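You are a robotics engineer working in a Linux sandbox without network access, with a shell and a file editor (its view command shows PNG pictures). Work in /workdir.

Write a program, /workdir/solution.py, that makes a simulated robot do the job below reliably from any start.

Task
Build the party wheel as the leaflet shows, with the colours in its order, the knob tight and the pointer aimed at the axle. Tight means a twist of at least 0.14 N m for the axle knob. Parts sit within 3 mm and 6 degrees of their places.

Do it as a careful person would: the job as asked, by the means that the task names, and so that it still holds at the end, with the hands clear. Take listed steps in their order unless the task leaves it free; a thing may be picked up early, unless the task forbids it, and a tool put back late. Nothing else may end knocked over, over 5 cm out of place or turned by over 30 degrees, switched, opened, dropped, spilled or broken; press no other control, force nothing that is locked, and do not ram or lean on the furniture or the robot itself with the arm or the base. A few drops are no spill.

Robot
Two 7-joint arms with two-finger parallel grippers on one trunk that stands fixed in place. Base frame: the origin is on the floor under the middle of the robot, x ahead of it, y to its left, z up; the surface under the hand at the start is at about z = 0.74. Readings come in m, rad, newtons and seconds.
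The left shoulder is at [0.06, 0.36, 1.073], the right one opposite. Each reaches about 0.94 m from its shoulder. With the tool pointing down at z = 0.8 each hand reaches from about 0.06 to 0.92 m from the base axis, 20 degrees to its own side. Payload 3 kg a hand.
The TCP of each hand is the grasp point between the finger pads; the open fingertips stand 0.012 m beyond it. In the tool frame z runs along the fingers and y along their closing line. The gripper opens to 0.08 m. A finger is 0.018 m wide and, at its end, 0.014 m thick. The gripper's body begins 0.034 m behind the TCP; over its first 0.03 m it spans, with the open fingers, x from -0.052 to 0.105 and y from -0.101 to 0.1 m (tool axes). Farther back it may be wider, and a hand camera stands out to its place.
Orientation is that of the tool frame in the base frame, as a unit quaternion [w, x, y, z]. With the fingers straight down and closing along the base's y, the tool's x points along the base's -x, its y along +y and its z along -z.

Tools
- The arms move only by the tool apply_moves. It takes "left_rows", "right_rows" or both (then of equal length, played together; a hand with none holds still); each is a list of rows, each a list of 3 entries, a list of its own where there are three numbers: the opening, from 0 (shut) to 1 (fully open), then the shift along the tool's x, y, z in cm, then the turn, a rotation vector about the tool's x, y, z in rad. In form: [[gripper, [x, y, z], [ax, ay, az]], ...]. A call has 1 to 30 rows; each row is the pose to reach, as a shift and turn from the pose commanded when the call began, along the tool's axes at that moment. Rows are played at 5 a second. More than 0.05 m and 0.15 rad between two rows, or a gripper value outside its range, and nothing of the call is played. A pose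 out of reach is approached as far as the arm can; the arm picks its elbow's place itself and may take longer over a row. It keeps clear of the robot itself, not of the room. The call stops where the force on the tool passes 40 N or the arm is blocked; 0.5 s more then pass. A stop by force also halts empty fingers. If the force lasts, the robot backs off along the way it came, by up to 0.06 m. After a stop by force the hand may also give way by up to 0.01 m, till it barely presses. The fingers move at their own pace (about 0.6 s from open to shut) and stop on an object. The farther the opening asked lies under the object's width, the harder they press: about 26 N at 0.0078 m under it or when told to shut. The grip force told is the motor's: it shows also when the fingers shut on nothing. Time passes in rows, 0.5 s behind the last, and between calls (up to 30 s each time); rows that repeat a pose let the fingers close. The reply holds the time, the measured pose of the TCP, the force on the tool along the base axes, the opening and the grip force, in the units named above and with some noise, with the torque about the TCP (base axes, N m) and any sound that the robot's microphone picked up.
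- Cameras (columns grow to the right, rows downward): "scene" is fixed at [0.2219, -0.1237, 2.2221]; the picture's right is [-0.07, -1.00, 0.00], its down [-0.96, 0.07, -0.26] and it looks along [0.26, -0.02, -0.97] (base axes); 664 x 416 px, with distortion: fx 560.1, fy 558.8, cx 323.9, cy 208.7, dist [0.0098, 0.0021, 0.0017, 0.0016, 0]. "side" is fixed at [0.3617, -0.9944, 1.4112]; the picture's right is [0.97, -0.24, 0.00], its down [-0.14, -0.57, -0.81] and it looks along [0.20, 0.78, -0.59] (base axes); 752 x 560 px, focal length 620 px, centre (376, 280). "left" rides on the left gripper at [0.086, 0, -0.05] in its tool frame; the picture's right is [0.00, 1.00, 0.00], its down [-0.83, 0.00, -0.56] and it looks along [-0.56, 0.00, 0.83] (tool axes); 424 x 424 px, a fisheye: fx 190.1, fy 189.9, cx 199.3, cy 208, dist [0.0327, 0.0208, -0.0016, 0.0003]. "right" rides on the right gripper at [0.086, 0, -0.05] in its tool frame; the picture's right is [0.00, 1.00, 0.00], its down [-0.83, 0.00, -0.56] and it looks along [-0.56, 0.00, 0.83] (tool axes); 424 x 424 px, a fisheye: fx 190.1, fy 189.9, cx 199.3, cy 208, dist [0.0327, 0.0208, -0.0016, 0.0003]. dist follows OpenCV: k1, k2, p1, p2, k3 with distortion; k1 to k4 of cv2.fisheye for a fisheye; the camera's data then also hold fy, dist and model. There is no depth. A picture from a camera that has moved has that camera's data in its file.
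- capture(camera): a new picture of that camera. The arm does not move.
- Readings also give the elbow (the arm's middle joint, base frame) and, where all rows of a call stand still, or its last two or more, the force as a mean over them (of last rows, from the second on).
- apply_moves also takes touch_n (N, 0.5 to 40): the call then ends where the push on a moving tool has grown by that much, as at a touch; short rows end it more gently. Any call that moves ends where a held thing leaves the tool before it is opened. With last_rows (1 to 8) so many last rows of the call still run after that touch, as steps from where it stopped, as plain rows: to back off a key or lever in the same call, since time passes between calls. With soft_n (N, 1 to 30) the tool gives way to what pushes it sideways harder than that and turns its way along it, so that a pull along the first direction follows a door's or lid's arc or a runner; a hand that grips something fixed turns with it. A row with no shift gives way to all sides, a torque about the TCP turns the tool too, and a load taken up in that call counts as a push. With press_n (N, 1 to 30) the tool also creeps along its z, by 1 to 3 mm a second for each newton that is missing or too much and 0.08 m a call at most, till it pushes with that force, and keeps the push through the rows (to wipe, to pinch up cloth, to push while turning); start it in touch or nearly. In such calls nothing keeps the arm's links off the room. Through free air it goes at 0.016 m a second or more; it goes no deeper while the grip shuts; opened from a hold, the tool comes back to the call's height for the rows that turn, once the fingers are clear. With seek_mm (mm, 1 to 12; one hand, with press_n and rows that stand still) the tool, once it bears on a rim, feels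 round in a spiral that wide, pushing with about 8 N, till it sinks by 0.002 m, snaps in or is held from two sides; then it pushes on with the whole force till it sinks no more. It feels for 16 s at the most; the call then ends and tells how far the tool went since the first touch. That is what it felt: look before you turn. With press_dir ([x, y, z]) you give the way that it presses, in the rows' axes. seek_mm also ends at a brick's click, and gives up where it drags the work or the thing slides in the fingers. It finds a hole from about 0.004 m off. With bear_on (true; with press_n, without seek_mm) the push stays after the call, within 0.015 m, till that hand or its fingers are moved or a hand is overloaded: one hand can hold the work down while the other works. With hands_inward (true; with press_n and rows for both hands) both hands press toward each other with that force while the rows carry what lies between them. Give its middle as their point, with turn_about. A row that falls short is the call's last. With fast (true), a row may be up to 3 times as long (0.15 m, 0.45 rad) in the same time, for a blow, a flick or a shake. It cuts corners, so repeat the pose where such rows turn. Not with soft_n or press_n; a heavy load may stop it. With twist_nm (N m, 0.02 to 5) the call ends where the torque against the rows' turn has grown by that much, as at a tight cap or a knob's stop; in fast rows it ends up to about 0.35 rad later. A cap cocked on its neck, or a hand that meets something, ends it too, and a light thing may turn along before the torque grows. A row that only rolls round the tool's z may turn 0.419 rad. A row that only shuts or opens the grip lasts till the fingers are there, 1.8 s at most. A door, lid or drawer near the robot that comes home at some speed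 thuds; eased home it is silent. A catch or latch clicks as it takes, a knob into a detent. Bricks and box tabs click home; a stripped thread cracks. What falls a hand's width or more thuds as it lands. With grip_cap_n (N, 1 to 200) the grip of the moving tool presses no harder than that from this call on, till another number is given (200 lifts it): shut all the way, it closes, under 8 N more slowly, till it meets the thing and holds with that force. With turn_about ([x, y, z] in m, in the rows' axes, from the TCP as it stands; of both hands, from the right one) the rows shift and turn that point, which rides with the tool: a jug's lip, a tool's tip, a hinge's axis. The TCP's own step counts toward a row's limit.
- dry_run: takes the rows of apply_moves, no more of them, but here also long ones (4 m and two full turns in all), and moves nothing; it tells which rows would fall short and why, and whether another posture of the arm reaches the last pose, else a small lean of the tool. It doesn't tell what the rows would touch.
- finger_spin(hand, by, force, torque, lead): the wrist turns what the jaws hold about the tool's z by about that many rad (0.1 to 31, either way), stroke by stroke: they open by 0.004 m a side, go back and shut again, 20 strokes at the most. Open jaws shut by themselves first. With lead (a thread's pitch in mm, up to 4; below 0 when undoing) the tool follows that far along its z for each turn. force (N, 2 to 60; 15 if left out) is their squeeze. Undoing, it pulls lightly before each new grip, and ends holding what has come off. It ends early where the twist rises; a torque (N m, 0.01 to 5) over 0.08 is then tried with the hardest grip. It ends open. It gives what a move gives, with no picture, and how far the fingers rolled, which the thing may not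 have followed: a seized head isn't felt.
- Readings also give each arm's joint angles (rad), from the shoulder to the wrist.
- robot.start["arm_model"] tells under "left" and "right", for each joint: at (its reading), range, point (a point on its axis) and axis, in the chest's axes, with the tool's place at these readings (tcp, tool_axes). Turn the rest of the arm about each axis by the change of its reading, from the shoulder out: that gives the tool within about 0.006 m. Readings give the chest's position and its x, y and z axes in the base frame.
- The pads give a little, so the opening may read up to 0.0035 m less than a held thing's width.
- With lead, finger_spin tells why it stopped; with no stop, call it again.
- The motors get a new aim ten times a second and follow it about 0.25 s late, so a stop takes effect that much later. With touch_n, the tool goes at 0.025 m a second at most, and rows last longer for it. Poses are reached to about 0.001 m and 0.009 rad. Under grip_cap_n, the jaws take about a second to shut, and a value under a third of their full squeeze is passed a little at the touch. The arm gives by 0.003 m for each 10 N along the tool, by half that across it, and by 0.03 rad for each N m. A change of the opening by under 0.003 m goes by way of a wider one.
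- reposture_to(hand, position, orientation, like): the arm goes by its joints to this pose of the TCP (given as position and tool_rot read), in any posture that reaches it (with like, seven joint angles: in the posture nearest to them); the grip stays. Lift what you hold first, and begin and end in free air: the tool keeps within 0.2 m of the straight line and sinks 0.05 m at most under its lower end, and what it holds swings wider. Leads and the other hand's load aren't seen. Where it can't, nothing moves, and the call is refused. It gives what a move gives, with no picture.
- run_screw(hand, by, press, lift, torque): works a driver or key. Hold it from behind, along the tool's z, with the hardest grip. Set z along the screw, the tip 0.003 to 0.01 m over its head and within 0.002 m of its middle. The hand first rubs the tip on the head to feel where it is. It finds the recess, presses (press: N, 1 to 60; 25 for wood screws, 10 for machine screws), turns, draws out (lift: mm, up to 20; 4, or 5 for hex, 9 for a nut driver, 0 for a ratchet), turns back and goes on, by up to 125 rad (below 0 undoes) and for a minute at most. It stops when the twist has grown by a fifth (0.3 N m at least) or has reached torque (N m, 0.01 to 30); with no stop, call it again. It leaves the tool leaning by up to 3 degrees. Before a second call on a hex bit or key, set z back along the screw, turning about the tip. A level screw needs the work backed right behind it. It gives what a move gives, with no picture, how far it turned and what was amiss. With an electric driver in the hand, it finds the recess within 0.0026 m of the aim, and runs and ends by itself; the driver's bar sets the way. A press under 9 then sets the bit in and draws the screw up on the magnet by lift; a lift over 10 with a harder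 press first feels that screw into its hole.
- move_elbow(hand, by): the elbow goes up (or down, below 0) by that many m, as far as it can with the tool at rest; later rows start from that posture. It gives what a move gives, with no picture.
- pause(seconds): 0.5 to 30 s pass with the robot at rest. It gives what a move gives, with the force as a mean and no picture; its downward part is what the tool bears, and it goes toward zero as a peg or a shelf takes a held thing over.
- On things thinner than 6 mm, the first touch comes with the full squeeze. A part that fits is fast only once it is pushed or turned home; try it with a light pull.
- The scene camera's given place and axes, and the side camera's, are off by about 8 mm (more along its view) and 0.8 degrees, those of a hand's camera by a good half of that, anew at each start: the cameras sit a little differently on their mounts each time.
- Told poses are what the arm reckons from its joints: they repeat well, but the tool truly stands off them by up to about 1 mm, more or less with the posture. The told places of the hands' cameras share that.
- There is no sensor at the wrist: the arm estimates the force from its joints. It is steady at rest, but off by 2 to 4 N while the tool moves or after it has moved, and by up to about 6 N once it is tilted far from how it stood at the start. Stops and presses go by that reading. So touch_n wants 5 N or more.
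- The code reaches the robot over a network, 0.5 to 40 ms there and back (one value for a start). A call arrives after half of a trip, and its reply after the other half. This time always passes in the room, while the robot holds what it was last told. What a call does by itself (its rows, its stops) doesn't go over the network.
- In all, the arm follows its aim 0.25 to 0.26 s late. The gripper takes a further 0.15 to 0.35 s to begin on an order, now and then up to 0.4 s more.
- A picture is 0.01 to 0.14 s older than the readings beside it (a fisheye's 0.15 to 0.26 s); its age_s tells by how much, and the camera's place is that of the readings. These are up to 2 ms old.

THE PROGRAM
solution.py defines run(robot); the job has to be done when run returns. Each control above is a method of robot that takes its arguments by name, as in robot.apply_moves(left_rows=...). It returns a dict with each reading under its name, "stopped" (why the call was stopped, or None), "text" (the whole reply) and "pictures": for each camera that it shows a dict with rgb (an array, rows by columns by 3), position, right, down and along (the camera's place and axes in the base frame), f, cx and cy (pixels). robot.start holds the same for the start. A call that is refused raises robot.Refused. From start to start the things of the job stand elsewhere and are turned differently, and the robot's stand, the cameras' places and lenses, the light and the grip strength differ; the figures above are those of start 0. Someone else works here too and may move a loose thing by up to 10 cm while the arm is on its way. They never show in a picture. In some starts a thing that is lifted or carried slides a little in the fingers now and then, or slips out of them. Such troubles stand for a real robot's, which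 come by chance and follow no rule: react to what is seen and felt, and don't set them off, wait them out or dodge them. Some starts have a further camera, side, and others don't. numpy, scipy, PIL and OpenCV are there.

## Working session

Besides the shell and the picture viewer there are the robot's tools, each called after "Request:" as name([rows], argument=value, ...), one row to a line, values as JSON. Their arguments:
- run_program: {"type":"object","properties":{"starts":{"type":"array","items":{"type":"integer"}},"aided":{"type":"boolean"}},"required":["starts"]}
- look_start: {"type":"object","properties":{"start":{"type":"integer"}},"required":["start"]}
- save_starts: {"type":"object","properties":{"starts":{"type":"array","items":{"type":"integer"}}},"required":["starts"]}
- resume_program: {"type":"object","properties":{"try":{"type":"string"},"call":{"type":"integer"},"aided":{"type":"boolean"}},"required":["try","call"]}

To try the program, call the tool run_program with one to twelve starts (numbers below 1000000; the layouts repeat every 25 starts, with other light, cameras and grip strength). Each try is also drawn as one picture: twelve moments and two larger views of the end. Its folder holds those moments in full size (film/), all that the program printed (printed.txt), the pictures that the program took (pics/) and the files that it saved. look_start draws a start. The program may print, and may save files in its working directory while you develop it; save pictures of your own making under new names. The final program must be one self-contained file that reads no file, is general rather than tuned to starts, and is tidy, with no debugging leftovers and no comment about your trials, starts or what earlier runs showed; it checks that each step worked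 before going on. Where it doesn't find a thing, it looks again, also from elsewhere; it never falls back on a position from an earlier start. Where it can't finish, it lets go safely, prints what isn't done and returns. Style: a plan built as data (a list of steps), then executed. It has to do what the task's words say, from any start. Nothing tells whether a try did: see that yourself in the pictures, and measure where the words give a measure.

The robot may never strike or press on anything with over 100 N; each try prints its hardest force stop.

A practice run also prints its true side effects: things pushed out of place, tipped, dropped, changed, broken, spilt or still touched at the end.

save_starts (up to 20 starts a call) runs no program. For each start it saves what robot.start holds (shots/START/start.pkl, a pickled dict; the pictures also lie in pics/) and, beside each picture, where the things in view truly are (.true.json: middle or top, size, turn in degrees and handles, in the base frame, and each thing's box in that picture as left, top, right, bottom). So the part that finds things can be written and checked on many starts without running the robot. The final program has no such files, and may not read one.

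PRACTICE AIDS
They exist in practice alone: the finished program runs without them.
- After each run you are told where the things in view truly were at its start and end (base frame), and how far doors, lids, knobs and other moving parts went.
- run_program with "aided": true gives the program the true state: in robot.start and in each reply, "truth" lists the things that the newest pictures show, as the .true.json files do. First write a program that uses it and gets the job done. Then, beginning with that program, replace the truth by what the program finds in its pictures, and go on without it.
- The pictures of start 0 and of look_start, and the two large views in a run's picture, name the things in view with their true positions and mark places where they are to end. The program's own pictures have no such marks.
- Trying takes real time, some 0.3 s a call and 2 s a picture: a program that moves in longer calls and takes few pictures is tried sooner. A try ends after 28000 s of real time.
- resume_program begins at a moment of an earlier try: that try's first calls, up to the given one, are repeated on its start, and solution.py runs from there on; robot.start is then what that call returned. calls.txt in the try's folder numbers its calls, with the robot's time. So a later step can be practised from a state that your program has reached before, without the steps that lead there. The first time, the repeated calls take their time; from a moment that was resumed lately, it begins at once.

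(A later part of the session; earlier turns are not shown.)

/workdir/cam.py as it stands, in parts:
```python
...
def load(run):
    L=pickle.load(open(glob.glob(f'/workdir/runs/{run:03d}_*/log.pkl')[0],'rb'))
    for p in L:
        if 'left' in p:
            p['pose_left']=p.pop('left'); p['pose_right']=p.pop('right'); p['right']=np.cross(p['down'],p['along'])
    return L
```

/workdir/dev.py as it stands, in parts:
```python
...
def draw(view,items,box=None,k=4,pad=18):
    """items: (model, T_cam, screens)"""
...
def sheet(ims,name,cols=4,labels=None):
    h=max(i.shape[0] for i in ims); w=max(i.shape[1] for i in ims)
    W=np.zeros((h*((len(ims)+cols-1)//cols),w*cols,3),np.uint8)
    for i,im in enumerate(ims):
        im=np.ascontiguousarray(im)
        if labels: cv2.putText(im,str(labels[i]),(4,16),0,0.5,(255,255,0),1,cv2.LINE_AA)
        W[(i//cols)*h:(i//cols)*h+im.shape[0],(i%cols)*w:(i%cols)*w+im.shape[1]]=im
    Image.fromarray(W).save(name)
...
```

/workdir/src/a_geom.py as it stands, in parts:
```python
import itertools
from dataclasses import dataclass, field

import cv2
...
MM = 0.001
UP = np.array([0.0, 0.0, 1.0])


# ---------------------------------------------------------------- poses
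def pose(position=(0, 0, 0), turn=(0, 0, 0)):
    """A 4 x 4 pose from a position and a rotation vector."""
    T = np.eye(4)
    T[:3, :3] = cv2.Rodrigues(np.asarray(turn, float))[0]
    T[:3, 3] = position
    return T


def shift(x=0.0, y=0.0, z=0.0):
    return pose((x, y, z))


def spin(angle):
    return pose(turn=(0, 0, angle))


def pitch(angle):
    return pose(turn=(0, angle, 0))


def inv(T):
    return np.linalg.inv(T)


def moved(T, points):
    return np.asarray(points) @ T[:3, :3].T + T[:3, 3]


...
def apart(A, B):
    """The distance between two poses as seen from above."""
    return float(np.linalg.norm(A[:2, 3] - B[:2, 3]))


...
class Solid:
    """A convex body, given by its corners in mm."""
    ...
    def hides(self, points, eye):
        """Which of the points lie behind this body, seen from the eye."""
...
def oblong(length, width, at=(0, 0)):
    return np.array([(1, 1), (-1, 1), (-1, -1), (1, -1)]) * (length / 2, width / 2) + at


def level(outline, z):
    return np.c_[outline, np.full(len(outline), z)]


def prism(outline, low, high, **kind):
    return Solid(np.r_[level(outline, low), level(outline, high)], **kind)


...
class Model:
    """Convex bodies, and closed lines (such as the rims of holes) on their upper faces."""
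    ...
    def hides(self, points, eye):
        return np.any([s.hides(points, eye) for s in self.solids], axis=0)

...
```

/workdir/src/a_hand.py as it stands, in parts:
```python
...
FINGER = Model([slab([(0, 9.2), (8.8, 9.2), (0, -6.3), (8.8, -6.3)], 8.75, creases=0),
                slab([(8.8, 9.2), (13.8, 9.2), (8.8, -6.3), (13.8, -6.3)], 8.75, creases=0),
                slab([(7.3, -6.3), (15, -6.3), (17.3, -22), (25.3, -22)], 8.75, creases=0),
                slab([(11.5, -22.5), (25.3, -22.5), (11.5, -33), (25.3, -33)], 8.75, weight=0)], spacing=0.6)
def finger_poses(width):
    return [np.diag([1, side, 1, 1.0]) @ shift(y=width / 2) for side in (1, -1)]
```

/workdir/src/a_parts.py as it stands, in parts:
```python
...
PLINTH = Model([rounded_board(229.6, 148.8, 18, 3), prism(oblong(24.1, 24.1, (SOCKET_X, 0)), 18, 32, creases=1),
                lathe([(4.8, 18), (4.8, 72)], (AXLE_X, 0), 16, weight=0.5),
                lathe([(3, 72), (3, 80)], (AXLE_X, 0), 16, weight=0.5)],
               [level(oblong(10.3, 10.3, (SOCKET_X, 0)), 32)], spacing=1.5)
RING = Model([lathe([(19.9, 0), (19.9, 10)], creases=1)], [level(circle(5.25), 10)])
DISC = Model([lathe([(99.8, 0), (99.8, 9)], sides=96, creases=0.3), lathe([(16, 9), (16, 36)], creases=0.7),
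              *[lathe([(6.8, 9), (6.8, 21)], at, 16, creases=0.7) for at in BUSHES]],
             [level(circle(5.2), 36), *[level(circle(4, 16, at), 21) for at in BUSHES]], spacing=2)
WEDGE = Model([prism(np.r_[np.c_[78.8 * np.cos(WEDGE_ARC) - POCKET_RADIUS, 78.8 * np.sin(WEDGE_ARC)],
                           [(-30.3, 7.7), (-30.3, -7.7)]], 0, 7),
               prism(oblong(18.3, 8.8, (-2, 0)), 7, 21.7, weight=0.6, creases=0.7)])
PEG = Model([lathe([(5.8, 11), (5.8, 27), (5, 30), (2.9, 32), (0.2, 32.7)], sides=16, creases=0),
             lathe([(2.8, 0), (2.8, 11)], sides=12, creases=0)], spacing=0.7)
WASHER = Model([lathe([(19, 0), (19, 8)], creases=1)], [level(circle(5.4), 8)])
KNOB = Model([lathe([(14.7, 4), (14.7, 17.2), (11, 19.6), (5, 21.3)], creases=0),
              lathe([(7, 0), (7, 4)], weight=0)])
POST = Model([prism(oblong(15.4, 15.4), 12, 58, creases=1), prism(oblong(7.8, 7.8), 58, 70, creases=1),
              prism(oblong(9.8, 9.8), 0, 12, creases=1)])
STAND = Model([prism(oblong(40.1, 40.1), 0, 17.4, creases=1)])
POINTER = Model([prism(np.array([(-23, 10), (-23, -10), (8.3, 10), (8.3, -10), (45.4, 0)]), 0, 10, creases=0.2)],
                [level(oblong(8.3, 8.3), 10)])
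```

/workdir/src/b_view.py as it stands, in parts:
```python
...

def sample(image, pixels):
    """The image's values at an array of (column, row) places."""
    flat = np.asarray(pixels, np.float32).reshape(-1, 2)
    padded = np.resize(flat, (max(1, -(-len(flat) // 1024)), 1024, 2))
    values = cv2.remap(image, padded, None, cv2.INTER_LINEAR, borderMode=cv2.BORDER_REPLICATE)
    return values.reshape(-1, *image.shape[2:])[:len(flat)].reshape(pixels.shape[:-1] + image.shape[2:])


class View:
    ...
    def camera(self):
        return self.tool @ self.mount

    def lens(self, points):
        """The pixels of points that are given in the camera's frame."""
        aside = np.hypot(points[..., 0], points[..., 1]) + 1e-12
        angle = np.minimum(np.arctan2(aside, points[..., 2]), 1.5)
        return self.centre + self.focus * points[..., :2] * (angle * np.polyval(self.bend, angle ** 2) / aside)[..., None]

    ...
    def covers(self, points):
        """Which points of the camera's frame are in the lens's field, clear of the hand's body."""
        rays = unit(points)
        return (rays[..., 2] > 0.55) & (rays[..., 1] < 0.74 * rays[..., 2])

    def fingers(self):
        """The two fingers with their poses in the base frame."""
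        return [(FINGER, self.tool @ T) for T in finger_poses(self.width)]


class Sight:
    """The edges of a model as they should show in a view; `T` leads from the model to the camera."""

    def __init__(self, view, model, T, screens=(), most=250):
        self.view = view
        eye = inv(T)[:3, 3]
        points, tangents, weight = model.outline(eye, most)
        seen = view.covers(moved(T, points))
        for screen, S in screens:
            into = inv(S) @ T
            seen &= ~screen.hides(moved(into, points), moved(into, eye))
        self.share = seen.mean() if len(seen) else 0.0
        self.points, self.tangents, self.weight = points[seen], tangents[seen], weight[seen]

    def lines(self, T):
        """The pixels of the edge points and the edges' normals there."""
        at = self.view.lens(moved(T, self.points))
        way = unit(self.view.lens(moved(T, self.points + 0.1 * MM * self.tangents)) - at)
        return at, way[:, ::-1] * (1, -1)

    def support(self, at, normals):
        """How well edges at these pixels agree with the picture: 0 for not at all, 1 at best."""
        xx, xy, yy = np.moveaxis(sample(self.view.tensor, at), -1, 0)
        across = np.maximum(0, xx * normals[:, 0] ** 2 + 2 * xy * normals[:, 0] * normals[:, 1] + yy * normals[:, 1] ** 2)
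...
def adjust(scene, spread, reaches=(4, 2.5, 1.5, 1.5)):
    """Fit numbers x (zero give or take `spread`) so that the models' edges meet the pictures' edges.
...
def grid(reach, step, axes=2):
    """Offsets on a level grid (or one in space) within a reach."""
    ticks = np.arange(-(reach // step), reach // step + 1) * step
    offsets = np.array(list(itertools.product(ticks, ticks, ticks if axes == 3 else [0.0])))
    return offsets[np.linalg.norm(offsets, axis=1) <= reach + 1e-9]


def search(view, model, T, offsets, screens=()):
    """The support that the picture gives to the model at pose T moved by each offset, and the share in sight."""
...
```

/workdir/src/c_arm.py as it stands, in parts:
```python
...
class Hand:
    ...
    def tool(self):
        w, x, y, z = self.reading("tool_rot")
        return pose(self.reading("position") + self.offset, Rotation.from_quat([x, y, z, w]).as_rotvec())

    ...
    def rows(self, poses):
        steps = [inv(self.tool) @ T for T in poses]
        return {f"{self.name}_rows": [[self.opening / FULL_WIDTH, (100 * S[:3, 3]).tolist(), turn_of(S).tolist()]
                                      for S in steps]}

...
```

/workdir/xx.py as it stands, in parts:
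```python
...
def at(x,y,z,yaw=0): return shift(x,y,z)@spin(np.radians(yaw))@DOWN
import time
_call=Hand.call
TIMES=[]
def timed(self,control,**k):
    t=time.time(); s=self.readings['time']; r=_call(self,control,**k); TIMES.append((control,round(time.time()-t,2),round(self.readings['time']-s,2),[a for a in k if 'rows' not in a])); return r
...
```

View /workdir/v/a.png

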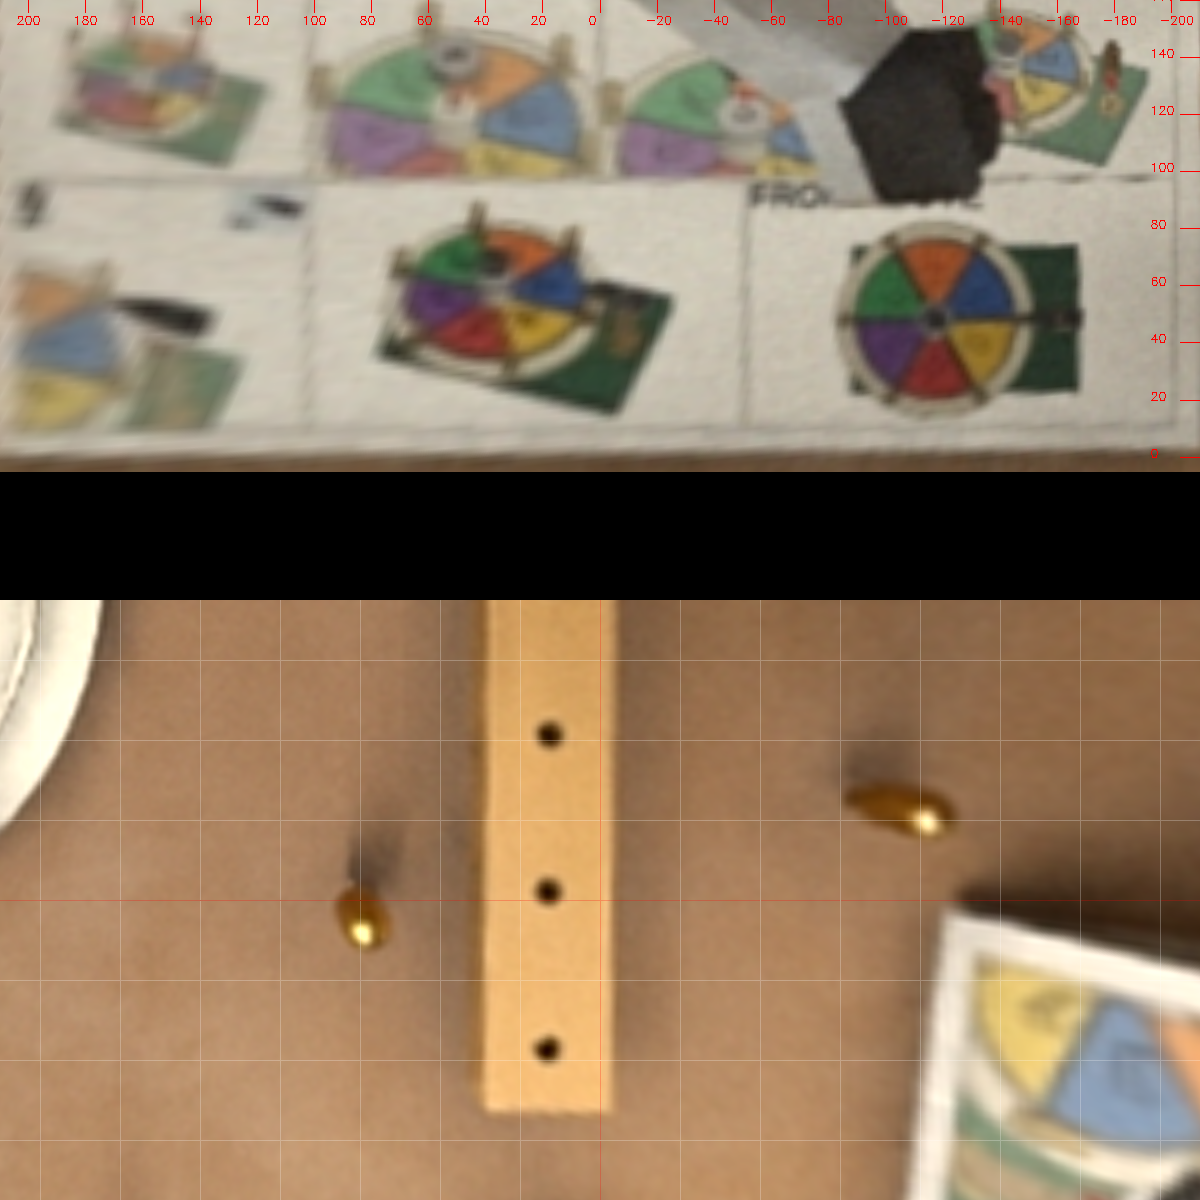

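```bash
cd /workdir; python - <<'E'
s=open('src/a_parts.py').read()
s=s.rstrip('\n')+'''
RACK = Model([prism(oblong(32, 236), 0, 19, creases=0.7)])
PAGE = shift(z=3 * MM) @ pitch(np.radians(30))
LEAFLET = Model([prism(oblong(190, 420, (95, 0)), 0, 3, weight=0),
                 Solid(moved(pitch(np.radians(30)), np.r_[level(oblong(2, 420, (1, 0)), 0), level(oblong(2, 420, (1, 0)), 298)])
                       + (0, 0, 3), creases=0)], spacing=4)
'''
open('src/a_parts.py','w').write(s)
s=open('src/a_geom.py').read()
s=s.replace("from dataclasses import dataclass, field\n","import time\nfrom dataclasses import dataclass, field\nfrom functools import cached_property\n")
s=s.replace("UP = np.array([0.0, 0.0, 1.0])\n","UP = np.array([0.0, 0.0, 1.0])\nTABLE_Z = 0.74\n")
open('src/a_geom.py','w').write(s)
s=open('src/b_view.py').read()
s=s.replace('''def sample(image''','''TABLE_RGB = np.array([0.55, 0.41, 0.29], np.float32)


@dataclass(frozen=True)
class Colour:
    """Ranges of hue (degrees), saturation and value, under a light that gives the table TABLE_RGB."""
    hue: tuple = (0, 360)
    saturation: tuple = (0, 1)
    value: tuple = (0, 9)

    def holds(self, hsv):
        hue, saturation, value = np.moveaxis(hsv, -1, 0)
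        return (((hue - self.hue[0]) % 360 <= self.hue[1] - self.hue[0])
                & (saturation >= self.saturation[0]) & (saturation <= self.saturation[1])
                & (value >= self.value[0]) & (value <= self.value[1]))


def sample(image''')
s=s.replace('''        return [(FINGER, self.tool @ T) for T in finger_poses(self.width)]
''','''        return [(FINGER, self.tool @ T) for T in finger_poses(self.width)]

    @cached_property
    def hsv(self):
        """The picture's hue, saturation and value, with the light's cast taken out by the table's colour."""
        points = moved(inv(self.camera), grid(0.25, 0.008) + (*self.tool[:2, 3], TABLE_Z))
        colours = sample(self.rgb, self.lens(points[self.covers(points)]))
        brown = colours[Colour((12, 42), (0.3, 0.65)).holds(cv2.cvtColor(colours[None], cv2.COLOR_RGB2HSV)[0])]
        table = np.median(brown, axis=0) if len(brown) > 50 else 255 * TABLE_RGB
        return cv2.cvtColor(cv2.GaussianBlur(self.rgb, (0, 0), 0.7) * TABLE_RGB / table, cv2.COLOR_RGB2HSV)

    @cached_property
    def past_fingers(self):
        mask = np.ones(self.rgb.shape[:2], np.float32)
        for model, T in self.fingers():
            for solid in model.solids:
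                cv2.fillConvexPoly(mask, cv2.convexHull(self.pixels(moved(T, solid.corners)).astype(np.int32)), 0)
        return cv2.erode(mask, np.ones((5, 5)))

    def detail(self, points):
        """How finely level ground at these points shows, in pixels a square millimetre, and the points' pixels."""
        inside = moved(inv(self.camera), points)
        pixels, distance = self.lens(inside), np.linalg.norm(inside, axis=-1)
        detail = (self.focus[0] * MM) ** 2 * np.maximum(self.camera[2, 3] - points[..., 2], 0) / distance ** 3
        return detail * self.covers(inside) * sample(self.past_fingers, pixels), pixels
''')
open('src/b_view.py','w').write(s)
E
cat > src/d_find.py <<'E'


# ---------------------------------------------------------------- finding things

WORK_AREA = np.array([(0.27, -0.88), (1.13, 0.6)])
BRASS = (Colour((27, 50), (0.66, 1), (0.15, 0.66)), Colour((38, 70), (0.3, 1), (0.8, 9)))
WOOD = (Colour((29.5, 38), (0.5, 0.72), (0.36, 1)),)
BLACK = (Colour(saturation=(0, 0.4), value=(0, 0.3)),)
WEDGE_COLOURS = {"red": Colour((-12, 13), (0.3, 1), (0.35, 9)), "orange": Colour((15, 29), (0.56, 1), (0.56, 9)),
                 "yellow": Colour((40, 54), (0.45, 1), (0.42, 9)), "green": Colour((112, 150), (0.22, 1), (0.33, 9)),
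                 "blue": Colour((200, 238), (0.22, 1), (0.3, 9)), "purple": Colour((262, 305), (0.2, 1), (0.28, 9))}


@dataclass(eq=False)
class Kind:
    """What a thing looks like. `rests` are the ways it can lie, each with the turn after which it looks the same."""
    model: Model
    colours: tuple
    rests: list

    def coloured(self, hsv):
        return np.any([colour.holds(hsv) for colour in self.colours], axis=0)


def upright(period):
    return [(np.eye(4), np.radians(period))]


def lying(half_width, middle):
    return [(shift(z=half_width * MM) @ pitch(np.pi / 2) @ shift(z=-middle * MM), 2 * np.pi)]


KINDS = {
    "leaflet": Kind(LEAFLET, (Colour(saturation=(0, 0.24), value=(0.5, 9)),), upright(360)),
    "plinth": Kind(PLINTH, (Colour((112, 150), (0.12, 0.65), (0.12, 0.62)),), upright(360)),
    "disc": Kind(DISC, (Colour((25, 65), (0.05, 0.33), (0.45, 9)),), upright(60)),
    "rack": Kind(RACK, WOOD, upright(180)),
    **{f"{name} wedge": Kind(WEDGE, (colour,), upright(360)) for name, colour in WEDGE_COLOURS.items()},
    "stand": Kind(STAND, WOOD, upright(90)),
    "pointer": Kind(POINTER, BLACK, upright(360)),
    "knob": Kind(KNOB, BLACK, upright(0)),
    "washer": Kind(WASHER, (Colour(saturation=(0, 0.33), value=(0.28, 9)),), upright(0)),
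    "ring": Kind(RING, BRASS, upright(0)),
    "post": Kind(POST, WOOD, upright(90) + lying(7.7, 35)),
    "peg": Kind(PEG, BRASS, upright(0) + lying(5.8, 19)),
}


def centre_of(model, T):
    return moved(T, model.solids[0].middle)


def proposals(kind, rest, period, views, area, floor):
    """Poses, best first, where the pictures show a patch of the kind's colour and footprint."""
    body = moved(rest, kind.model.solids[0].corners)
    middle = centre_of(kind.model, rest)
    radius = np.linalg.norm((body - middle)[:, :2], axis=1).max()
    cell = max(2 * MM, radius / 16)
    xs, ys = (np.arange(low - radius, high + radius, cell) for low, high in area.T)
    ground = np.dstack([*np.meshgrid(xs, ys), np.full((len(ys), len(xs)), floor + middle[2])])
    seen, weight = 0, 0.03
    for view in views:
        detail, pixels = view.detail(ground)
        seen, weight = seen + detail * sample(kind.coloured(view.hsv).astype(np.float32), pixels), weight + detail
    seen = (seen / weight).astype(np.float32)
    half = int(radius / cell) + 4
    yaws = np.arange(0, max(period, 0.01) - 1e-6, np.radians(7.5))
    scores = []
    for yaw in yaws:
        inner = np.zeros((2 * half + 1,) * 2, np.float32)
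        outline = moved(spin(yaw), body - middle)[:, :2] / cell + half
        cv2.fillConvexPoly(inner, cv2.convexHull((outline * 16).astype(np.int32)), 1, shift=4)
        outer = cv2.dilate(inner, np.ones((7, 7))) - cv2.dilate(inner, np.ones((3, 3)))
        scores.append(cv2.filter2D(seen, -1, inner / inner.sum() - 0.6 * outer / outer.sum(), borderType=cv2.BORDER_CONSTANT))
    scores = np.array(scores)
    peaks = np.argwhere((scores == ndimage.maximum_filter(scores, 7, mode=("wrap", "nearest", "nearest"))) & (scores > 0.12))
    peaks = peaks[np.argsort(-scores[tuple(peaks.T)])]
    return cell, [(scores[k, j, i], shift(xs[i], ys[j], floor) @ spin(yaws[k]) @ shift(-middle[0], -middle[1]) @ rest) for k, j, i in peaks]


def best_views(model, T, views, count=3):
    """The views that show a model best, with a weight for each."""
    corners = moved(T, model.corners[::max(1, len(model.corners) // 24)])
    details = np.array([view.detail(corners)[0].mean() for view in views])
    order = [i for i in np.argsort(-details)[:count] if details[i] > max(0.02, 0.25 * details.max())]
    return [views[i] for i in order], np.sqrt(details[order])


def fit(model, T, views, screens, spread, reaches=(4, 2.5, 1.5, 1.5)):
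    """Refine a pose by the edges; `spread` is the doubt of a shift and of a turn about the model's middle."""
    middle, spread = pose(centre_of(model, T)), np.asarray(spread, float)
    cameras = [inv(view.camera) for view in views]
    hiding = [[(m, C @ S) for m, S in view.fingers() + list(screens)] for view, C in zip(views, cameras)]

    def posed(x):
        full = np.zeros(6)
        full[spread > 0] = x
        return middle @ pose(full[:3], full[3:]) @ inv(middle) @ T

    x, supports = adjust(lambda x: [(view, model, C @ posed(x), H) for view, C, H in zip(views, cameras, hiding)],
                         spread[spread > 0], reaches)
    return posed(x), np.array(supports)


def colour_share(kind, T, view, screens):
    """The share of the thing's main body that shows in its colour, and the share that is in sight."""
    body = kind.model.solids[0]
    picks = np.random.default_rng(0).integers(len(body.corners), size=(3, 80))
    points = moved(T, body.middle + 0.9 * (body.corners[picks].mean(0) - body.middle))
    detail, pixels = view.detail(points)
    seen = detail > 0
    for model, S in screens:
        seen &= ~model.hides(moved(inv(S), points), moved(inv(S), view.camera[:3, 3]))
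    return (kind.coloured(sample(view.hsv, pixels)) & seen).sum() / (seen.sum() + 1), seen.mean()


def examine(kind, T, views, screens, doubt):
    """Look for a thing within `doubt` of a pose. Returns its pose, the edges' support, the colour's and the share in sight."""
    views, weights = best_views(kind.model, T, views)
    if not views:
        return T, 0.0, 0.0, 0.0
    offsets = grid(doubt, max(MM, doubt / 7))
    found = [search(view, kind.model, T, offsets, view.fingers() + screens) for view in views]
    weights = weights * [share for _, share in found] + 1e-9
    T = pose(offsets[np.argmax(weights @ [support for support, _ in found])]) @ T
    reach = max(3.0, 0.5 * doubt / MM)
    T, supports = fit(kind.model, T, views, screens, (doubt, doubt, 0, 0, 0, 0.1), (reach, 0.7 * reach, 0.5 * reach, 1.5, 1.5))
    colours, shares = np.array([colour_share(kind, T, view, screens) for view in views]).T
    return T, np.average(supports, weights=weights), np.average(colours, weights=weights), shares.max()
E
cat > e5.py <<'E'
from dev import *
import sys
NAME={'plinth':'wheel plinth','disc':'wheel disc','ring':'bearing ring','washer':'hub washer','peg':'wheel peg'}
def truths(V):
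    T={}
    for v in V:
        for t in v.truth: T[(t['name'],tuple(t['centre']))]=t
    return list(T.values())
def one(s):
    V=[v for v in views(s) if v.tag=='survey']; TR=truths(V); found=[]; rows=[]
    for name,kind in KINDS.items():
        if name=='post': continue
        t0=time.time(); n=6 if name=='peg' else 1; C=[]
        for rest,period in kind.rests:
            cell,P=proposals(kind,rest,period,V,WORK_AREA,.74)
            P=[(c,T) for c,T in P if all(m.distance(moved(inv(S),centre_of(kind.model,T)[None]))[0]>.002 and not(m is LEAFLET and 0<moved(inv(S),T[:3,3])[0] and abs(moved(inv(S),T[:3,3])[1])<.21) for m,S in found)]
            for c,T in P[:n+5]:
                sc=[(m,S) for m,S in found if m is LEAFLET or apart(S,T)<.2]
                T2,e,col,sh=examine(kind,T,V,sc,2.5*cell); C.append((e+0.5*col,T2,c,e,col,sh))
        C.sort(key=lambda c:-c[0]); K=[]
        for c in C:
            if all(np.linalg.norm((centre_of(kind.model,c[1])-centre_of(kind.model,k[1]))[:2])>.012 for k in K): K.append(c)
        for c in K[:n]: found.append((kind.model,c[1]))
        tr=[t for t in TR if t['name']==NAME.get(name,name)]
        err=[min(np.linalg.norm(moved(c[1],(kind.model.corners.min(0)+kind.model.corners.max(0))/2)[:2]-t['centre'][:2]) for t in tr)*1e3 for c in K[:n]] if tr else [0]
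        rows.append((s,name,max(err),[k[2:] for k in K[:n]],[k[2:] for k in K[n:n+1]],time.time()-t0,[k[1] for k in K[:n]]))
    return rows
if __name__=='__main__':
    from multiprocessing import Pool
    cv2.setNumThreads(1)
    S=[int(a) for a in sys.argv[1:]] or range(100,125)
    R=sum(Pool(2).map(one,S),[]); pickle.dump(R,open('found.pkl','wb'))
    for name in KINDS:
        r=[x for x in R if x[1]==name]
        if not r: continue
        A=np.array([k for x in r for k in x[3]]); B=np.array([k for x in r for k in x[4]]).reshape(-1,4)
        print(f'{name:13s} t {np.mean([x[5] for x in r]):.1f} err',np.round(np.median([x[2] for x in r]),1),[(x[0],int(x[2])) for x in r if x[2]>2.5],'min',A.min(0).round(2),'med',np.median(A,0).round(2),'next max',B.max(0,initial=0).round(2))
E
export OMP_NUM_THREADS=1 OPENBLAS_NUM_THREADS=1; time python e5.py 100 101 102 113
```

```text
leaflet       t 0.6 err 0.0 [] min [0.44 0.3  0.54 0.85] med [0.49 0.83 0.69 0.89] next max [0.43 0.48 0.82 1.  ]
plinth        t 0.5 err 0.4 [] min [0.69 0.6  0.82 0.98] med [0.79 0.61 0.9  1.  ] next max [0. 0. 0. 0.]
disc          t 0.8 err 0.8 [] min [0.86 0.39 0.93 1.  ] med [0.87 0.45 0.95 1.  ] next max [0. 0. 0. 0.]
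rack          t 0.7 err 0.0 [] min [0.51 0.53 0.57 1.  ] med [0.84 0.56 0.93 1.  ] next max [0.48 0.08 0.9  1.  ]
red wedge     t 1.5 err 0.8 [] min [0.72 0.59 0.45 1.  ] med [0.75 0.63 0.74 1.  ] next max [0.76 0.44 0.94 1.  ]
orange wedge  t 1.5 err 3.6 [(100, 6), (113, 7)] min [0.48 0.38 0.58 1.  ] med [0.64 0.49 0.67 1.  ] next max [0.68 0.57 0.84 1.  ]
yellow wedge  t 1.6 err 0.3 [] min [0.9  0.62 0.98 1.  ] med [0.91 0.64 0.99 1.  ] next max [0.9  0.45 0.99 1.  ]
green wedge   t 1.6 err 0.4 [] min [0.62 0.64 0.79 1.  ] med [0.69 0.65 0.81 1.  ] next max [0.69 0.47 0.88 1.  ]
blue wedge    t 1.7 err 0.7 [] min [0.67 0.61 0.74 1.  ] med [0.74 0.63 0.82 1.  ] next max [0.74 0.45 0.94 1.  ]
purple wedge  t 1.5 err 0.7 [] min [0.54 0.59 0.59 1.  ] med [0.64 0.62 0.67 1.  ] next max [0.69 0.43 0.9  1.  ]
stand         t 1.8 err 0.0 [] min [0.58 0.19 0.79 1.  ] med [0.61 0.39 0.82 1.  ] next max [0.44 0.16 0.87 1.  ]
pointer       t 2.1 err 0.0 [] min [0.62 0.21 0.8  1.  ] med [0.68 0.59 0.91 1.  ] next max [0.7  0.37 0.99 1.  ]
knob          t 1.1 err 0.0 [] min [0.56 0.12 0.67 1.  ] med [0.59 0.65 0.78 1.  ] next max [0.6  0.19 0.99 1.  ]
washer        t 1.2 err 0.8 [] min [0.72 0.43 0.77 1.  ] med [0.78 0.54 0.82 1.  ] next max [0.57 0.18 0.99 1.  ]
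ring          t 1.3 err 0.6 [] min [0.83 0.58 0.89 1.  ] med [0.84 0.58 0.93 1.  ] next max [0.23 0.12 0.43 1.  ]
peg           t 4.4 err 335.7 [(100, 274), (101, 298), (102, 372), (113, 372)] min [0.4  0.14 0.33 0.89] med [0.51 0.44 0.64 1.  ] next max [0.57 0.4  0.83 1.  ]
real	0m49.849s
user	1m29.308s
sys	0m2.381s
```

```bash
cd /workdir; cat > e5.py <<'E'
from dev import *
import sys
NAME={'plinth':'wheel plinth','disc':'wheel disc','ring':'bearing ring','washer':'hub washer','peg':'wheel peg'}
def truths(V):
    T={}
    for v in V:
        for t in v.truth: T[(t['name'],tuple(t['centre']))]=t
    return list(T.values())
def free(model,T,found):
    c=centre_of(model,T); P=np.array([c,(c[0],c[1],.742)])
    return all(m.distance(moved(inv(S),P)).min()>.003 for m,S in found)
def one(s):
    V=[v for v in views(s) if v.tag=='survey']; TR=truths(V); found=[]; rows=[]
    for name,kind in KINDS.items():
        if name=='post': continue
        t0=time.time(); n=6 if name=='peg' else 1; C=[]
        for rest,period in kind.rests:
            cell,P=proposals(kind,rest,period,V,WORK_AREA,.74)
            P=[(c,T) for c,T in P if free(kind.model,T,found)]
            for c,T in P[:n+7]:
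                sc=[(m,S) for m,S in found if m is LEAFLET or apart(S,T)<.2]
                T2,e,col,sh=examine(kind,T,V,sc,2.5*cell); C.append((e*min(1,col/.4),T2,c,e,col,sh))
        C.sort(key=lambda c:-c[0]); K=[]
        for c in C:
            if free(kind.model,c[1],[(kind.model,k[1]) for k in K]+found): K.append(c)
        for c in K[:n]: found.append((kind.model,c[1]))
        tr=[t for t in TR if t['name']==NAME.get(name,name)]
        err=[min(np.linalg.norm(moved(c[1],(kind.model.corners.min(0)+kind.model.corners.max(0))/2)[:2]-t['centre'][:2]) for t in tr)*1e3 for c in K[:n]] if tr else [0]
        ims=[]
        for c in K[:n+1]:
            v=best_views(kind.model,c[1],V)[0]
            ims.append(draw(v[0],[(kind.model,inv(v[0].camera)@c[1],())],k=150,pad=10) if v else np.zeros((150,150,3),np.uint8))
        rows.append((s,name,max(err),[k[2:] for k in K[:n]],[k[2:] for k in K[n:n+1]],time.time()-t0,[k[1] for k in K[:n]],ims,err))
    return rows
if __name__=='__main__':
    from multiprocessing import Pool
    cv2.setNumThreads(1)
    S=[int(a) for a in sys.argv[1:]] or range(100,125)
    R=sum(Pool(2).map(one,S,1),[]); pickle.dump(R,open('found.pkl','wb'))
    for name in KINDS:
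        r=[x for x in R if x[1]==name]
        if not r: continue
        A=np.array([k for x in r for k in x[3]]); B=np.array([k for x in r for k in x[4]]).reshape(-1,4)
        print(f'{name:13s} t {np.mean([x[5] for x in r]):.1f} err',np.round(np.median([x[2] for x in r]),1),[(x[0],int(x[2])) for x in r if x[2]>2.5],'min',A.min(0).round(2),'med',np.median(A,0).round(2),'next max',B.max(0,initial=0).round(2))
E
export OMP_NUM_THREADS=1 OPENBLAS_NUM_THREADS=1; time python e5.py
python - <<'E'
from dev import *
R=pickle.load(open('found.pkl','rb')); ims=[];lab=[]
for name in ('leaflet','rack','stand','pointer','knob'):
    r=[x for x in R if x[1]==name]; r.sort(key=lambda x:x[3][0][1])
    for x in r[:12]: ims.append(x[7][0]); lab.append(f'{x[0]} {x[3][0][1]:.2f} {x[3][0][2]:.2f}')
r=[(x[3][i][1],x[0],x[7][i],x[3][i][2],x[8][i]) for x in R if x[1]=='peg' for i in range(len(x[3]))]; r.sort(key=lambda x:x[0])
for x in r[:12]: ims.append(x[2]); lab.append(f'{x[1]} {x[0]:.2f} {x[3]:.2f} {x[4]:.0f}')
r=[(x[4][0][1],x[0],x[7][6],x[4][0][2]) for x in R if x[1]=='peg' and x[4]]; r.sort(key=lambda x:-x[0])
for x in r[:12]: ims.append(x[2]); lab.append(f'{x[1]} {x[0]:.2f} {x[3]:.2f}')
sheet(ims,'v/a.png',12,lab)
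E
```

```text
leaflet       t 0.7 err 0.0 [] min [0.12 0.03 0.16 0.79] med [0.44 0.84 0.61 0.94] next max [0.48 0.81 0.88 1.  ]
plinth        t 0.5 err 0.6 [] min [0.39 0.57 0.48 0.98] med [0.77 0.62 0.88 1.  ] next max [0. 0. 0. 0.]
disc          t 0.9 err 0.8 [(118, 560)] min [0.39 0.11 0.62 0.95] med [0.86 0.53 0.91 1.  ] next max [0. 0. 0. 0.]
rack          t 0.7 err 0.0 [] min [0.27 0.47 0.36 0.85] med [0.82 0.58 0.93 1.  ] next max [0.5  0.13 0.9  1.  ]
red wedge     t 1.6 err 0.8 [] min [0.55 0.51 0.45 1.  ] med [0.77 0.62 0.78 1.  ] next max [0.15 0.12 0.21 1.  ]
orange wedge  t 1.6 err 0.9 [(122, 7)] min [0.32 0.38 0.28 1.  ] med [0.67 0.6  0.59 1.  ] next max [0.62 0.11 0.81 1.  ]
yellow wedge  t 1.6 err 0.6 [] min [0.41 0.57 0.66 1.  ] med [0.84 0.64 0.96 1.  ] next max [0.22 0.16 0.26 1.  ]
green wedge   t 1.6 err 0.7 [] min [0.43 0.54 0.48 1.  ] med [0.6  0.64 0.75 1.  ] next max [0.27 0.1  0.   1.  ]
blue wedge    t 1.6 err 0.8 [(121, 4)] min [0.38 0.37 0.38 1.  ] med [0.68 0.64 0.8  1.  ] next max [0.22 0.03 0.   1.  ]
purple wedge  t 1.4 err 0.8 [(118, 7)] min [0.21 0.42 0.3  1.  ] med [0.6  0.62 0.62 1.  ] next max [0. 0. 0. 0.]
stand         t 1.5 err 0.0 [] min [0.19 0.05 0.26 1.  ] med [0.6  0.39 0.73 1.  ] next max [0.54 0.2  0.95 1.  ]
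pointer       t 2.0 err 0.0 [] min [0.4  0.17 0.64 1.  ] med [0.63 0.62 0.88 1.  ] next max [0.7  0.4  0.99 1.  ]
knob          t 1.0 err 0.0 [] min [0.47 0.12 0.62 1.  ] med [0.59 0.71 0.74 1.  ] next max [0.64 0.19 0.99 1.  ]
washer        t 1.2 err 0.8 [] min [0.54 0.43 0.53 1.  ] med [0.77 0.6  0.8  1.  ] next max [0.67 0.82 0.99 1.  ]
ring          t 1.3 err 0.9 [(104, 597), (114, 2)] min [0.25 0.15 0.39 1.  ] med [0.81 0.59 0.9  1.  ] next max [0.27 0.17 0.51 1.  ]
peg           t 4.8 err 2.0 [(100, 249), (102, 4), (104, 3), (112, 2), (114, 2), (117, 5), (118, 5), (120, 4)] min [0.16 0.16 0.3  1.  ] med [0.53 0.44 0.6  1.  ] next max [0.54 0.24 0.82 1.  ]
real	5m16.178s
user	9m19.284s
sys	0m13.702s
```

View /workdir/v/a.png

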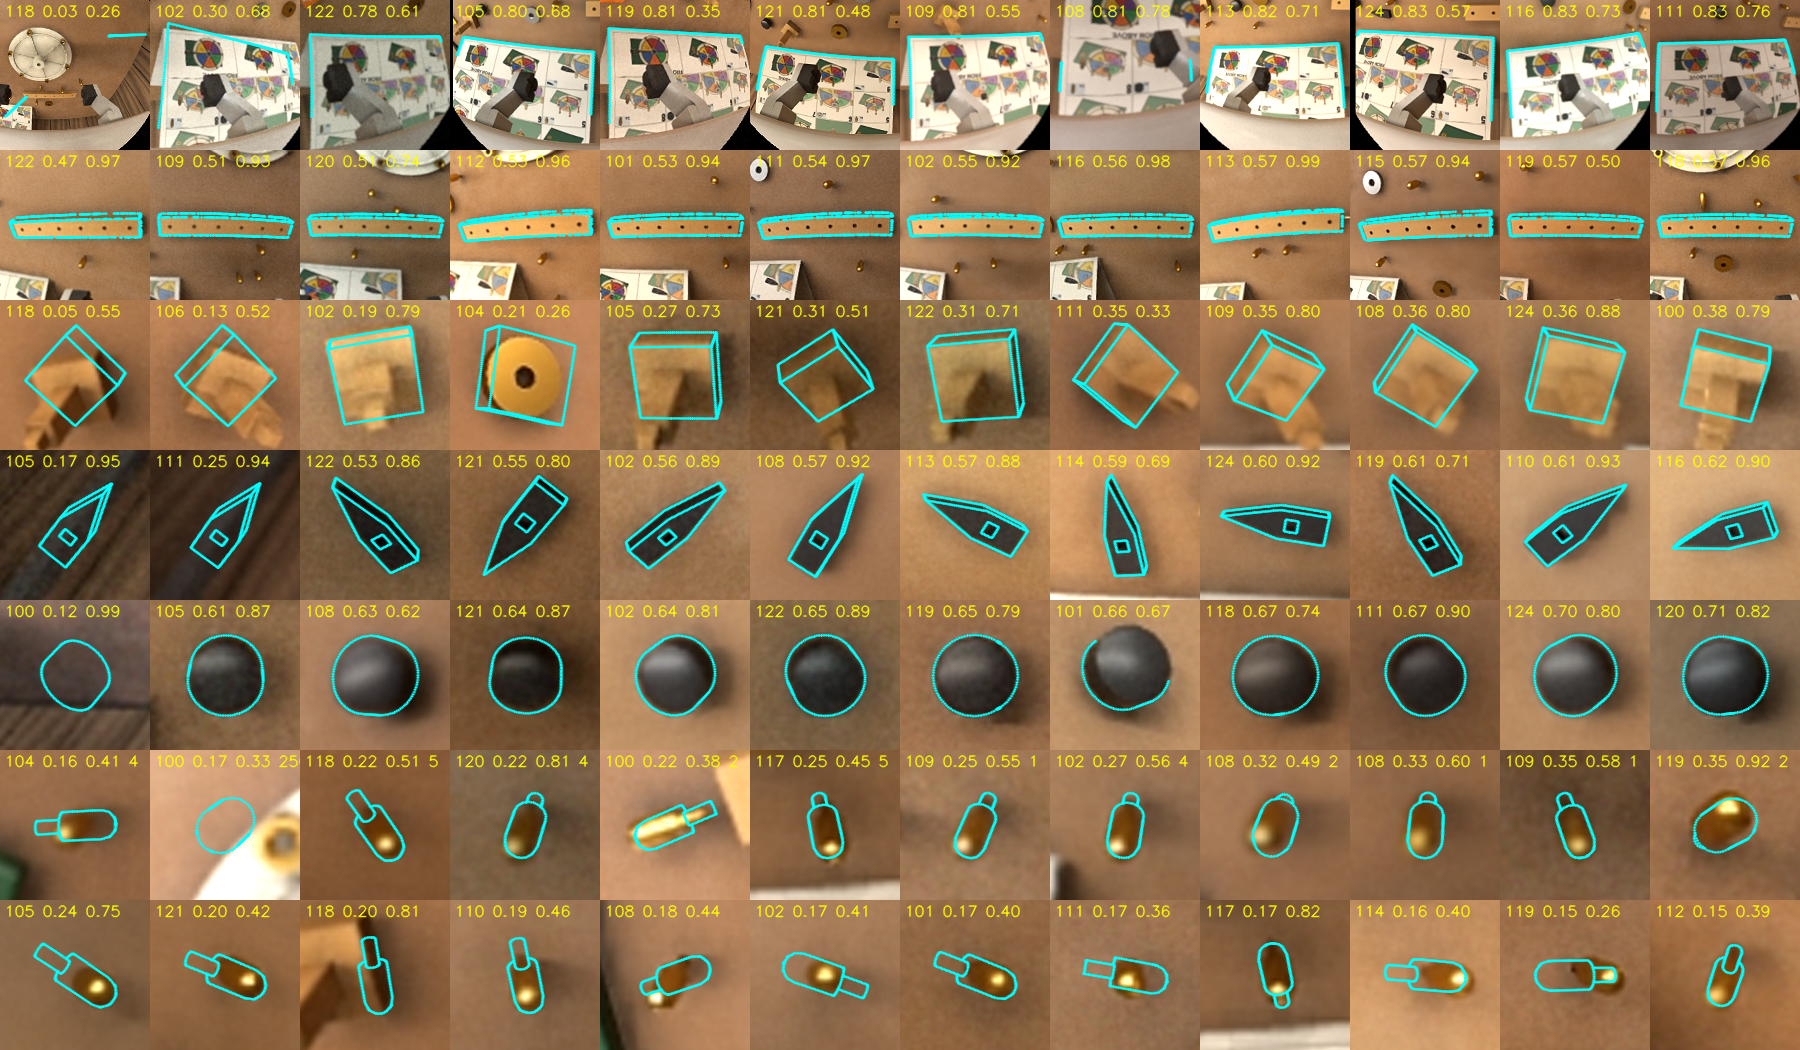

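```bash
cd /workdir; cat x3.py x4.py; grep -n -i -E "stroke|spin|knob" runs/012_start10/printed.txt | cut -c1-260 | head -40
```

```text
def run(robot):
    L,R=hands(robot)
    L.move(at(.35,.45,1.0))
    h=R
    D=pose((0.511,-0.1505,0.768),(0,0,np.radians(-75)))
    for name,W in (('red',pose((0.4955,-0.4535,0.74),(0,0,np.radians(179.7)))),('orange',pose((0.501,-0.301,0.74),(0,0,np.radians(-81))))):
        h.opening=0.02
        y=0 if np.cos(yaw_of(W))>0 else 180
        G=shift(-.002,0,.0215)@spin(np.radians(y))@DOWN
        h.move(shift(z=.11)@W@G)
        W,r=locate(h,WEDGE,W,yaws=np.radians([-2,0,2]),tag=name); tr(r,name)
        h.move(shift(z=.02)@W@G); h.move(W@G,stride=.01); h.grip(0); say(h,'gripped')
        h.move(shift(z=.12)@W@G)
        k=2 if name=='red' else 1
        goal=lambda: D@spin(np.radians(30+60*k))@shift(POCKET_RADIUS*MM,0,.009)
        h.move(shift(z=.08)@goal()@G)
        D,r=locate(h,DISC,D,yaws=np.radians([-4,-2,0,2,4]),tag='disc'); tr(r,'disc',name)
        h.move(shift(z=.008)@goal()@G); say(h,'above'); shot(h,'above')
        h.move(shift(z=-.003)@goal()@G,stride=.002,touch_n=6); say(h,'down'); tr(shot(h,'down'),'disc',name)
        h.play([h.tool]*5,press_n=12); say(h,'press'); tr(shot(h,'pressed'),'disc',name)
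        T=h.tool.copy()
        h.move(shift(z=.003)@T,stride=.001,touch_n=6); say(h,'pull'); tr(shot(h,'pulled'),'disc',name)
        h.move(T); h.grip(0.02); h.move(shift(z=.07)@T); tr(shot(h,'left'),'disc',name)
    R.move(at(.35,-.55,1.0))
    h=L
    for k,(x,y) in enumerate(((.6198,.0871),(.734,-.001))):
        h.opening=0.03
        P=shift(x,y,.74); G=shift(z=.027)@DOWN
        h.move(shift(z=.1)@P@G); h.move(shift(z=.04)@P@G)
        P,r=locate(h,PEG,P,yaw=False,tag='peg')
        h.move(P@G,stride=.015); h.grip(0); say(h,'gripped'); shot(h,'peg held')
        h.move(shift(z=.1)@P@G)
        goal=lambda: shift(*moved(D@spin(np.radians(60*(2+k))),[BUSH_RADIUS*MM,0,.010]))
        h.move(shift(z=.06)@goal()@G)
        D,r=locate(h,DISC,D,yaws=np.radians([-4,-2,0,2,4]),tag='disc'); tr(r,'disc')
        h.move(shift(z=.015)@goal()@G); say(h,'above'); shot(h,'above')
        h.move(shift(.0012*k,0,-.003)@goal()@G,stride=.003,touch_n=6); say(h,'down'); print(goal()[:3,3]); tr(shot(h,'down'),'disc','peg')
        h.play([h.tool]*5,press_n=12); say(h,'press'); tr(shot(h,'pressed'),'disc','peg')
        T=h.tool.copy()
        h.move(shift(z=.003)@T,stride=.001,touch_n=6); say(h,'pull'); tr(shot(h,'pulled'),'disc','peg')
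        h.move(T); h.grip(0.03); h.move(shift(z=.07)@T); tr(shot(h,'left'),'disc','peg')
    for t in TIMES: print(t)

def run(robot):
    L,R=hands(robot)
    h=R; h.opening=0.05
    T=h.tool.copy(); T[:3,3]=(.5112,-.1523,.8313)
    h.move(T); h.grip(0); say(h,'grip')
    r=h.call('finger_spin',hand=h.name,by=2,lead=1.0,torque=0.22); say(h,'spin again'); print(np.degrees(yaw_of(h.tool@DOWN)))
    h.grip(0); h.call('pause',seconds=.5); say(h,'grip'); print(np.degrees(yaw_of(h.tool@DOWN)))
    for k in range(10):
        r=h.call('apply_moves',right_rows=[[0,[0,0,0],[0,0,.06]]]*3); say(h,'twist'); print('   yaw',np.degrees(yaw_of(h.tool@DOWN)).round(1))
        if k%3==0: tr(shot(h,'twist'),'plinth','disc')
    h.grip(0.05); say(h,'open'); h.move(shift(z=.07)@h.tool); h.call('pause',seconds=.5)
    r=shot(h,'left'); tr(r,'plinth')
    t=[t for t in r['truth'] if 'plinth' in t['name']][0]
    P=pose((*t['centre'][:2],.74),(0,0,np.radians(t['yaw'])))
    # post
    S=pose((0.6554,-0.2147,.745),(0,0,np.radians(5.2))); G=shift(z=.052)@DOWN; h.opening=.04
    h.move(shift(z=.09)@S@G); h.call('pause',seconds=.5)
    S,r=locate(h,POST,S,tag='post'); tr(r,'post')
    h.move(shift(z=.02)@S@G); h.move(S@G,stride=.01); h.grip(0); say(h,'post gripped'); shot(h,'post held')
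    h.move(shift(z=.02)@S@G,stride=.005); say(h,'post lifted'); h.move(shift(z=.11)@S@G)
    goal=lambda: P@shift(SOCKET_X*MM,0,.020)@spin(np.pi)
    h.move(shift(z=.095)@goal()@G); h.move(shift(z=.04)@goal()@G); h.call('pause',seconds=.5)
    P,r=locate(h,PLINTH,P,tag='plinth'); tr(r,'plinth','post')
    h.move(shift(z=.015)@goal()@G); h.call('pause',seconds=.5); say(h,'above'); tr(shot(h,'above'),'post'); print(goal()[:3,3])
    h.move(shift(z=-.002)@goal()@G,stride=.002,touch_n=6); say(h,'down'); tr(shot(h,'down'),'post')
    if h.tool[2,3]>(goal()@G)[2,3]+.004:
        h.play([h.tool]*2,press_n=6,seek_mm=3); say(h,'seek'); tr(shot(h,'seek'),'post','plinth')
    h.play([h.tool]*5,press_n=12); say(h,'press'); tr(shot(h,'pressed'),'post')
    h.grip(.04); h.move(shift(z=.07)@h.tool); h.call('pause',seconds=.5)
    Q,r=locate(h,POST,goal(),tag='post in'); tr(r,'post','plinth')
    # pointer
    S=pose((0.7851,-0.2327,.74),(0,0,np.radians(122.1))); G=shift(z=.0145)@spin(np.pi)@DOWN; h.opening=.04
    h.move(shift(z=.11)@S@G); h.call('pause',seconds=.5)
    S,r=locate(h,POINTER,S,tag='pointer'); tr(r,'pointer')
    h.move(shift(z=.02)@S@G); h.move(S@G,stride=.01); h.grip(0); say(h,'pointer gripped'); shot(h,'pointer held')
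    h.move(shift(z=.13)@S@G)
    goal=lambda: Q@shift(z=.058)
    h.move(shift(z=.05)@goal()@G); h.move(shift(z=.016)@goal()@G); h.call('pause',seconds=.5); say(h,'above'); tr(shot(h,'above'),'pointer'); print(goal()[:3,3])
    h.move(shift(z=-.002)@goal()@G,stride=.002,touch_n=6); say(h,'down'); tr(shot(h,'down'),'pointer')
    if h.tool[2,3]>(goal()@G)[2,3]+.004:
        h.play([h.tool]*2,press_n=6,seek_mm=3); say(h,'seek'); tr(shot(h,'seek'),'pointer','plinth')
    h.play([h.tool]*5,press_n=12); say(h,'press'); tr(shot(h,'pressed'),'pointer')
    h.grip(.04); h.move(shift(z=.07)@h.tool); h.call('pause',seconds=.5); tr(shot(h,'left'),'pointer','plinth')
    robot.capture(camera='side')
1:knob gripped t 109.2 p [ 0.677  -0.0248  0.7585] F [-0.5  2.4  0.2] M [-0.19 -0.1   0.18] w 0.029 g 30.2 []
8:stroke t 124.1 p [ 0.5108 -0.151   0.8377] F [ 0.1 -2.5  0.8] M [-0.21  0.01  0.11] w 0.0287 g 30.0 []
13:stroke t 132.9 p [ 0.5111 -0.1508  0.8368] F [-0.3 -0.2  2.8] M [-0.23  0.03  0.08] w 0.0287 g 29.4 []
18:stroke t 140.7 p [ 0.511  -0.1508  0.8366] F [ 0.  -1.8 -0.6] M [-0.26  0.04  0.26] w 0.0287 g 29.9 []
23:stroke t 146.8 p [ 0.511  -0.1507  0.836 ] F [0.  2.5 0.2] M [-0.13 -0.03  0.19] w 0.0287 g 30.3 ['stopped in row 2 (right hand): the torque grew by the amount asked; the commanded pose is now the measured one']
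28:stroke t 155.4 p [ 0.51   -0.1511  0.8345] F [-4.6 -1.7  1.7] M [-0.02 -0.09 -0.01] w 0.029 g 29.6 []
33:stroke t 166.1 p [ 0.5106 -0.151   0.8341] F [ 0.  -2.8  0.1] M [-0.15  0.05  0.07] w 0.029 g 30.4 []
38:stroke t 174.9 p [ 0.5101 -0.151   0.8334] F [-1.2 -3.   0.9] M [-0.02  0.14  0.13] w 0.029 g 29.5 []
41:spin t 226.0 p [ 0.5113 -0.1525  0.8313] F [-0.2  0.6 -0.4] M [ 0.1  -0.05  0.22] w 0.0458 g 0.0 ['fingers rolled: 8.57', 'strokes: 6', 'stopped: the twist at the wrist rose to the torque asked for']
46:[('apply_moves', 6.31, 1.9, []), ('apply_moves', 4.44, 3.7, []), ('apply_moves', 8.97, 3.0, ['twist_nm']), ('apply_moves', 4.96, 4.2, []), ('apply_moves', 3.14, 1.7, []), ('apply_moves', 9.5, 2.9, ['twist_nm']), ('apply_moves', 4.5, 3.8, []), ('apply_moves'
```

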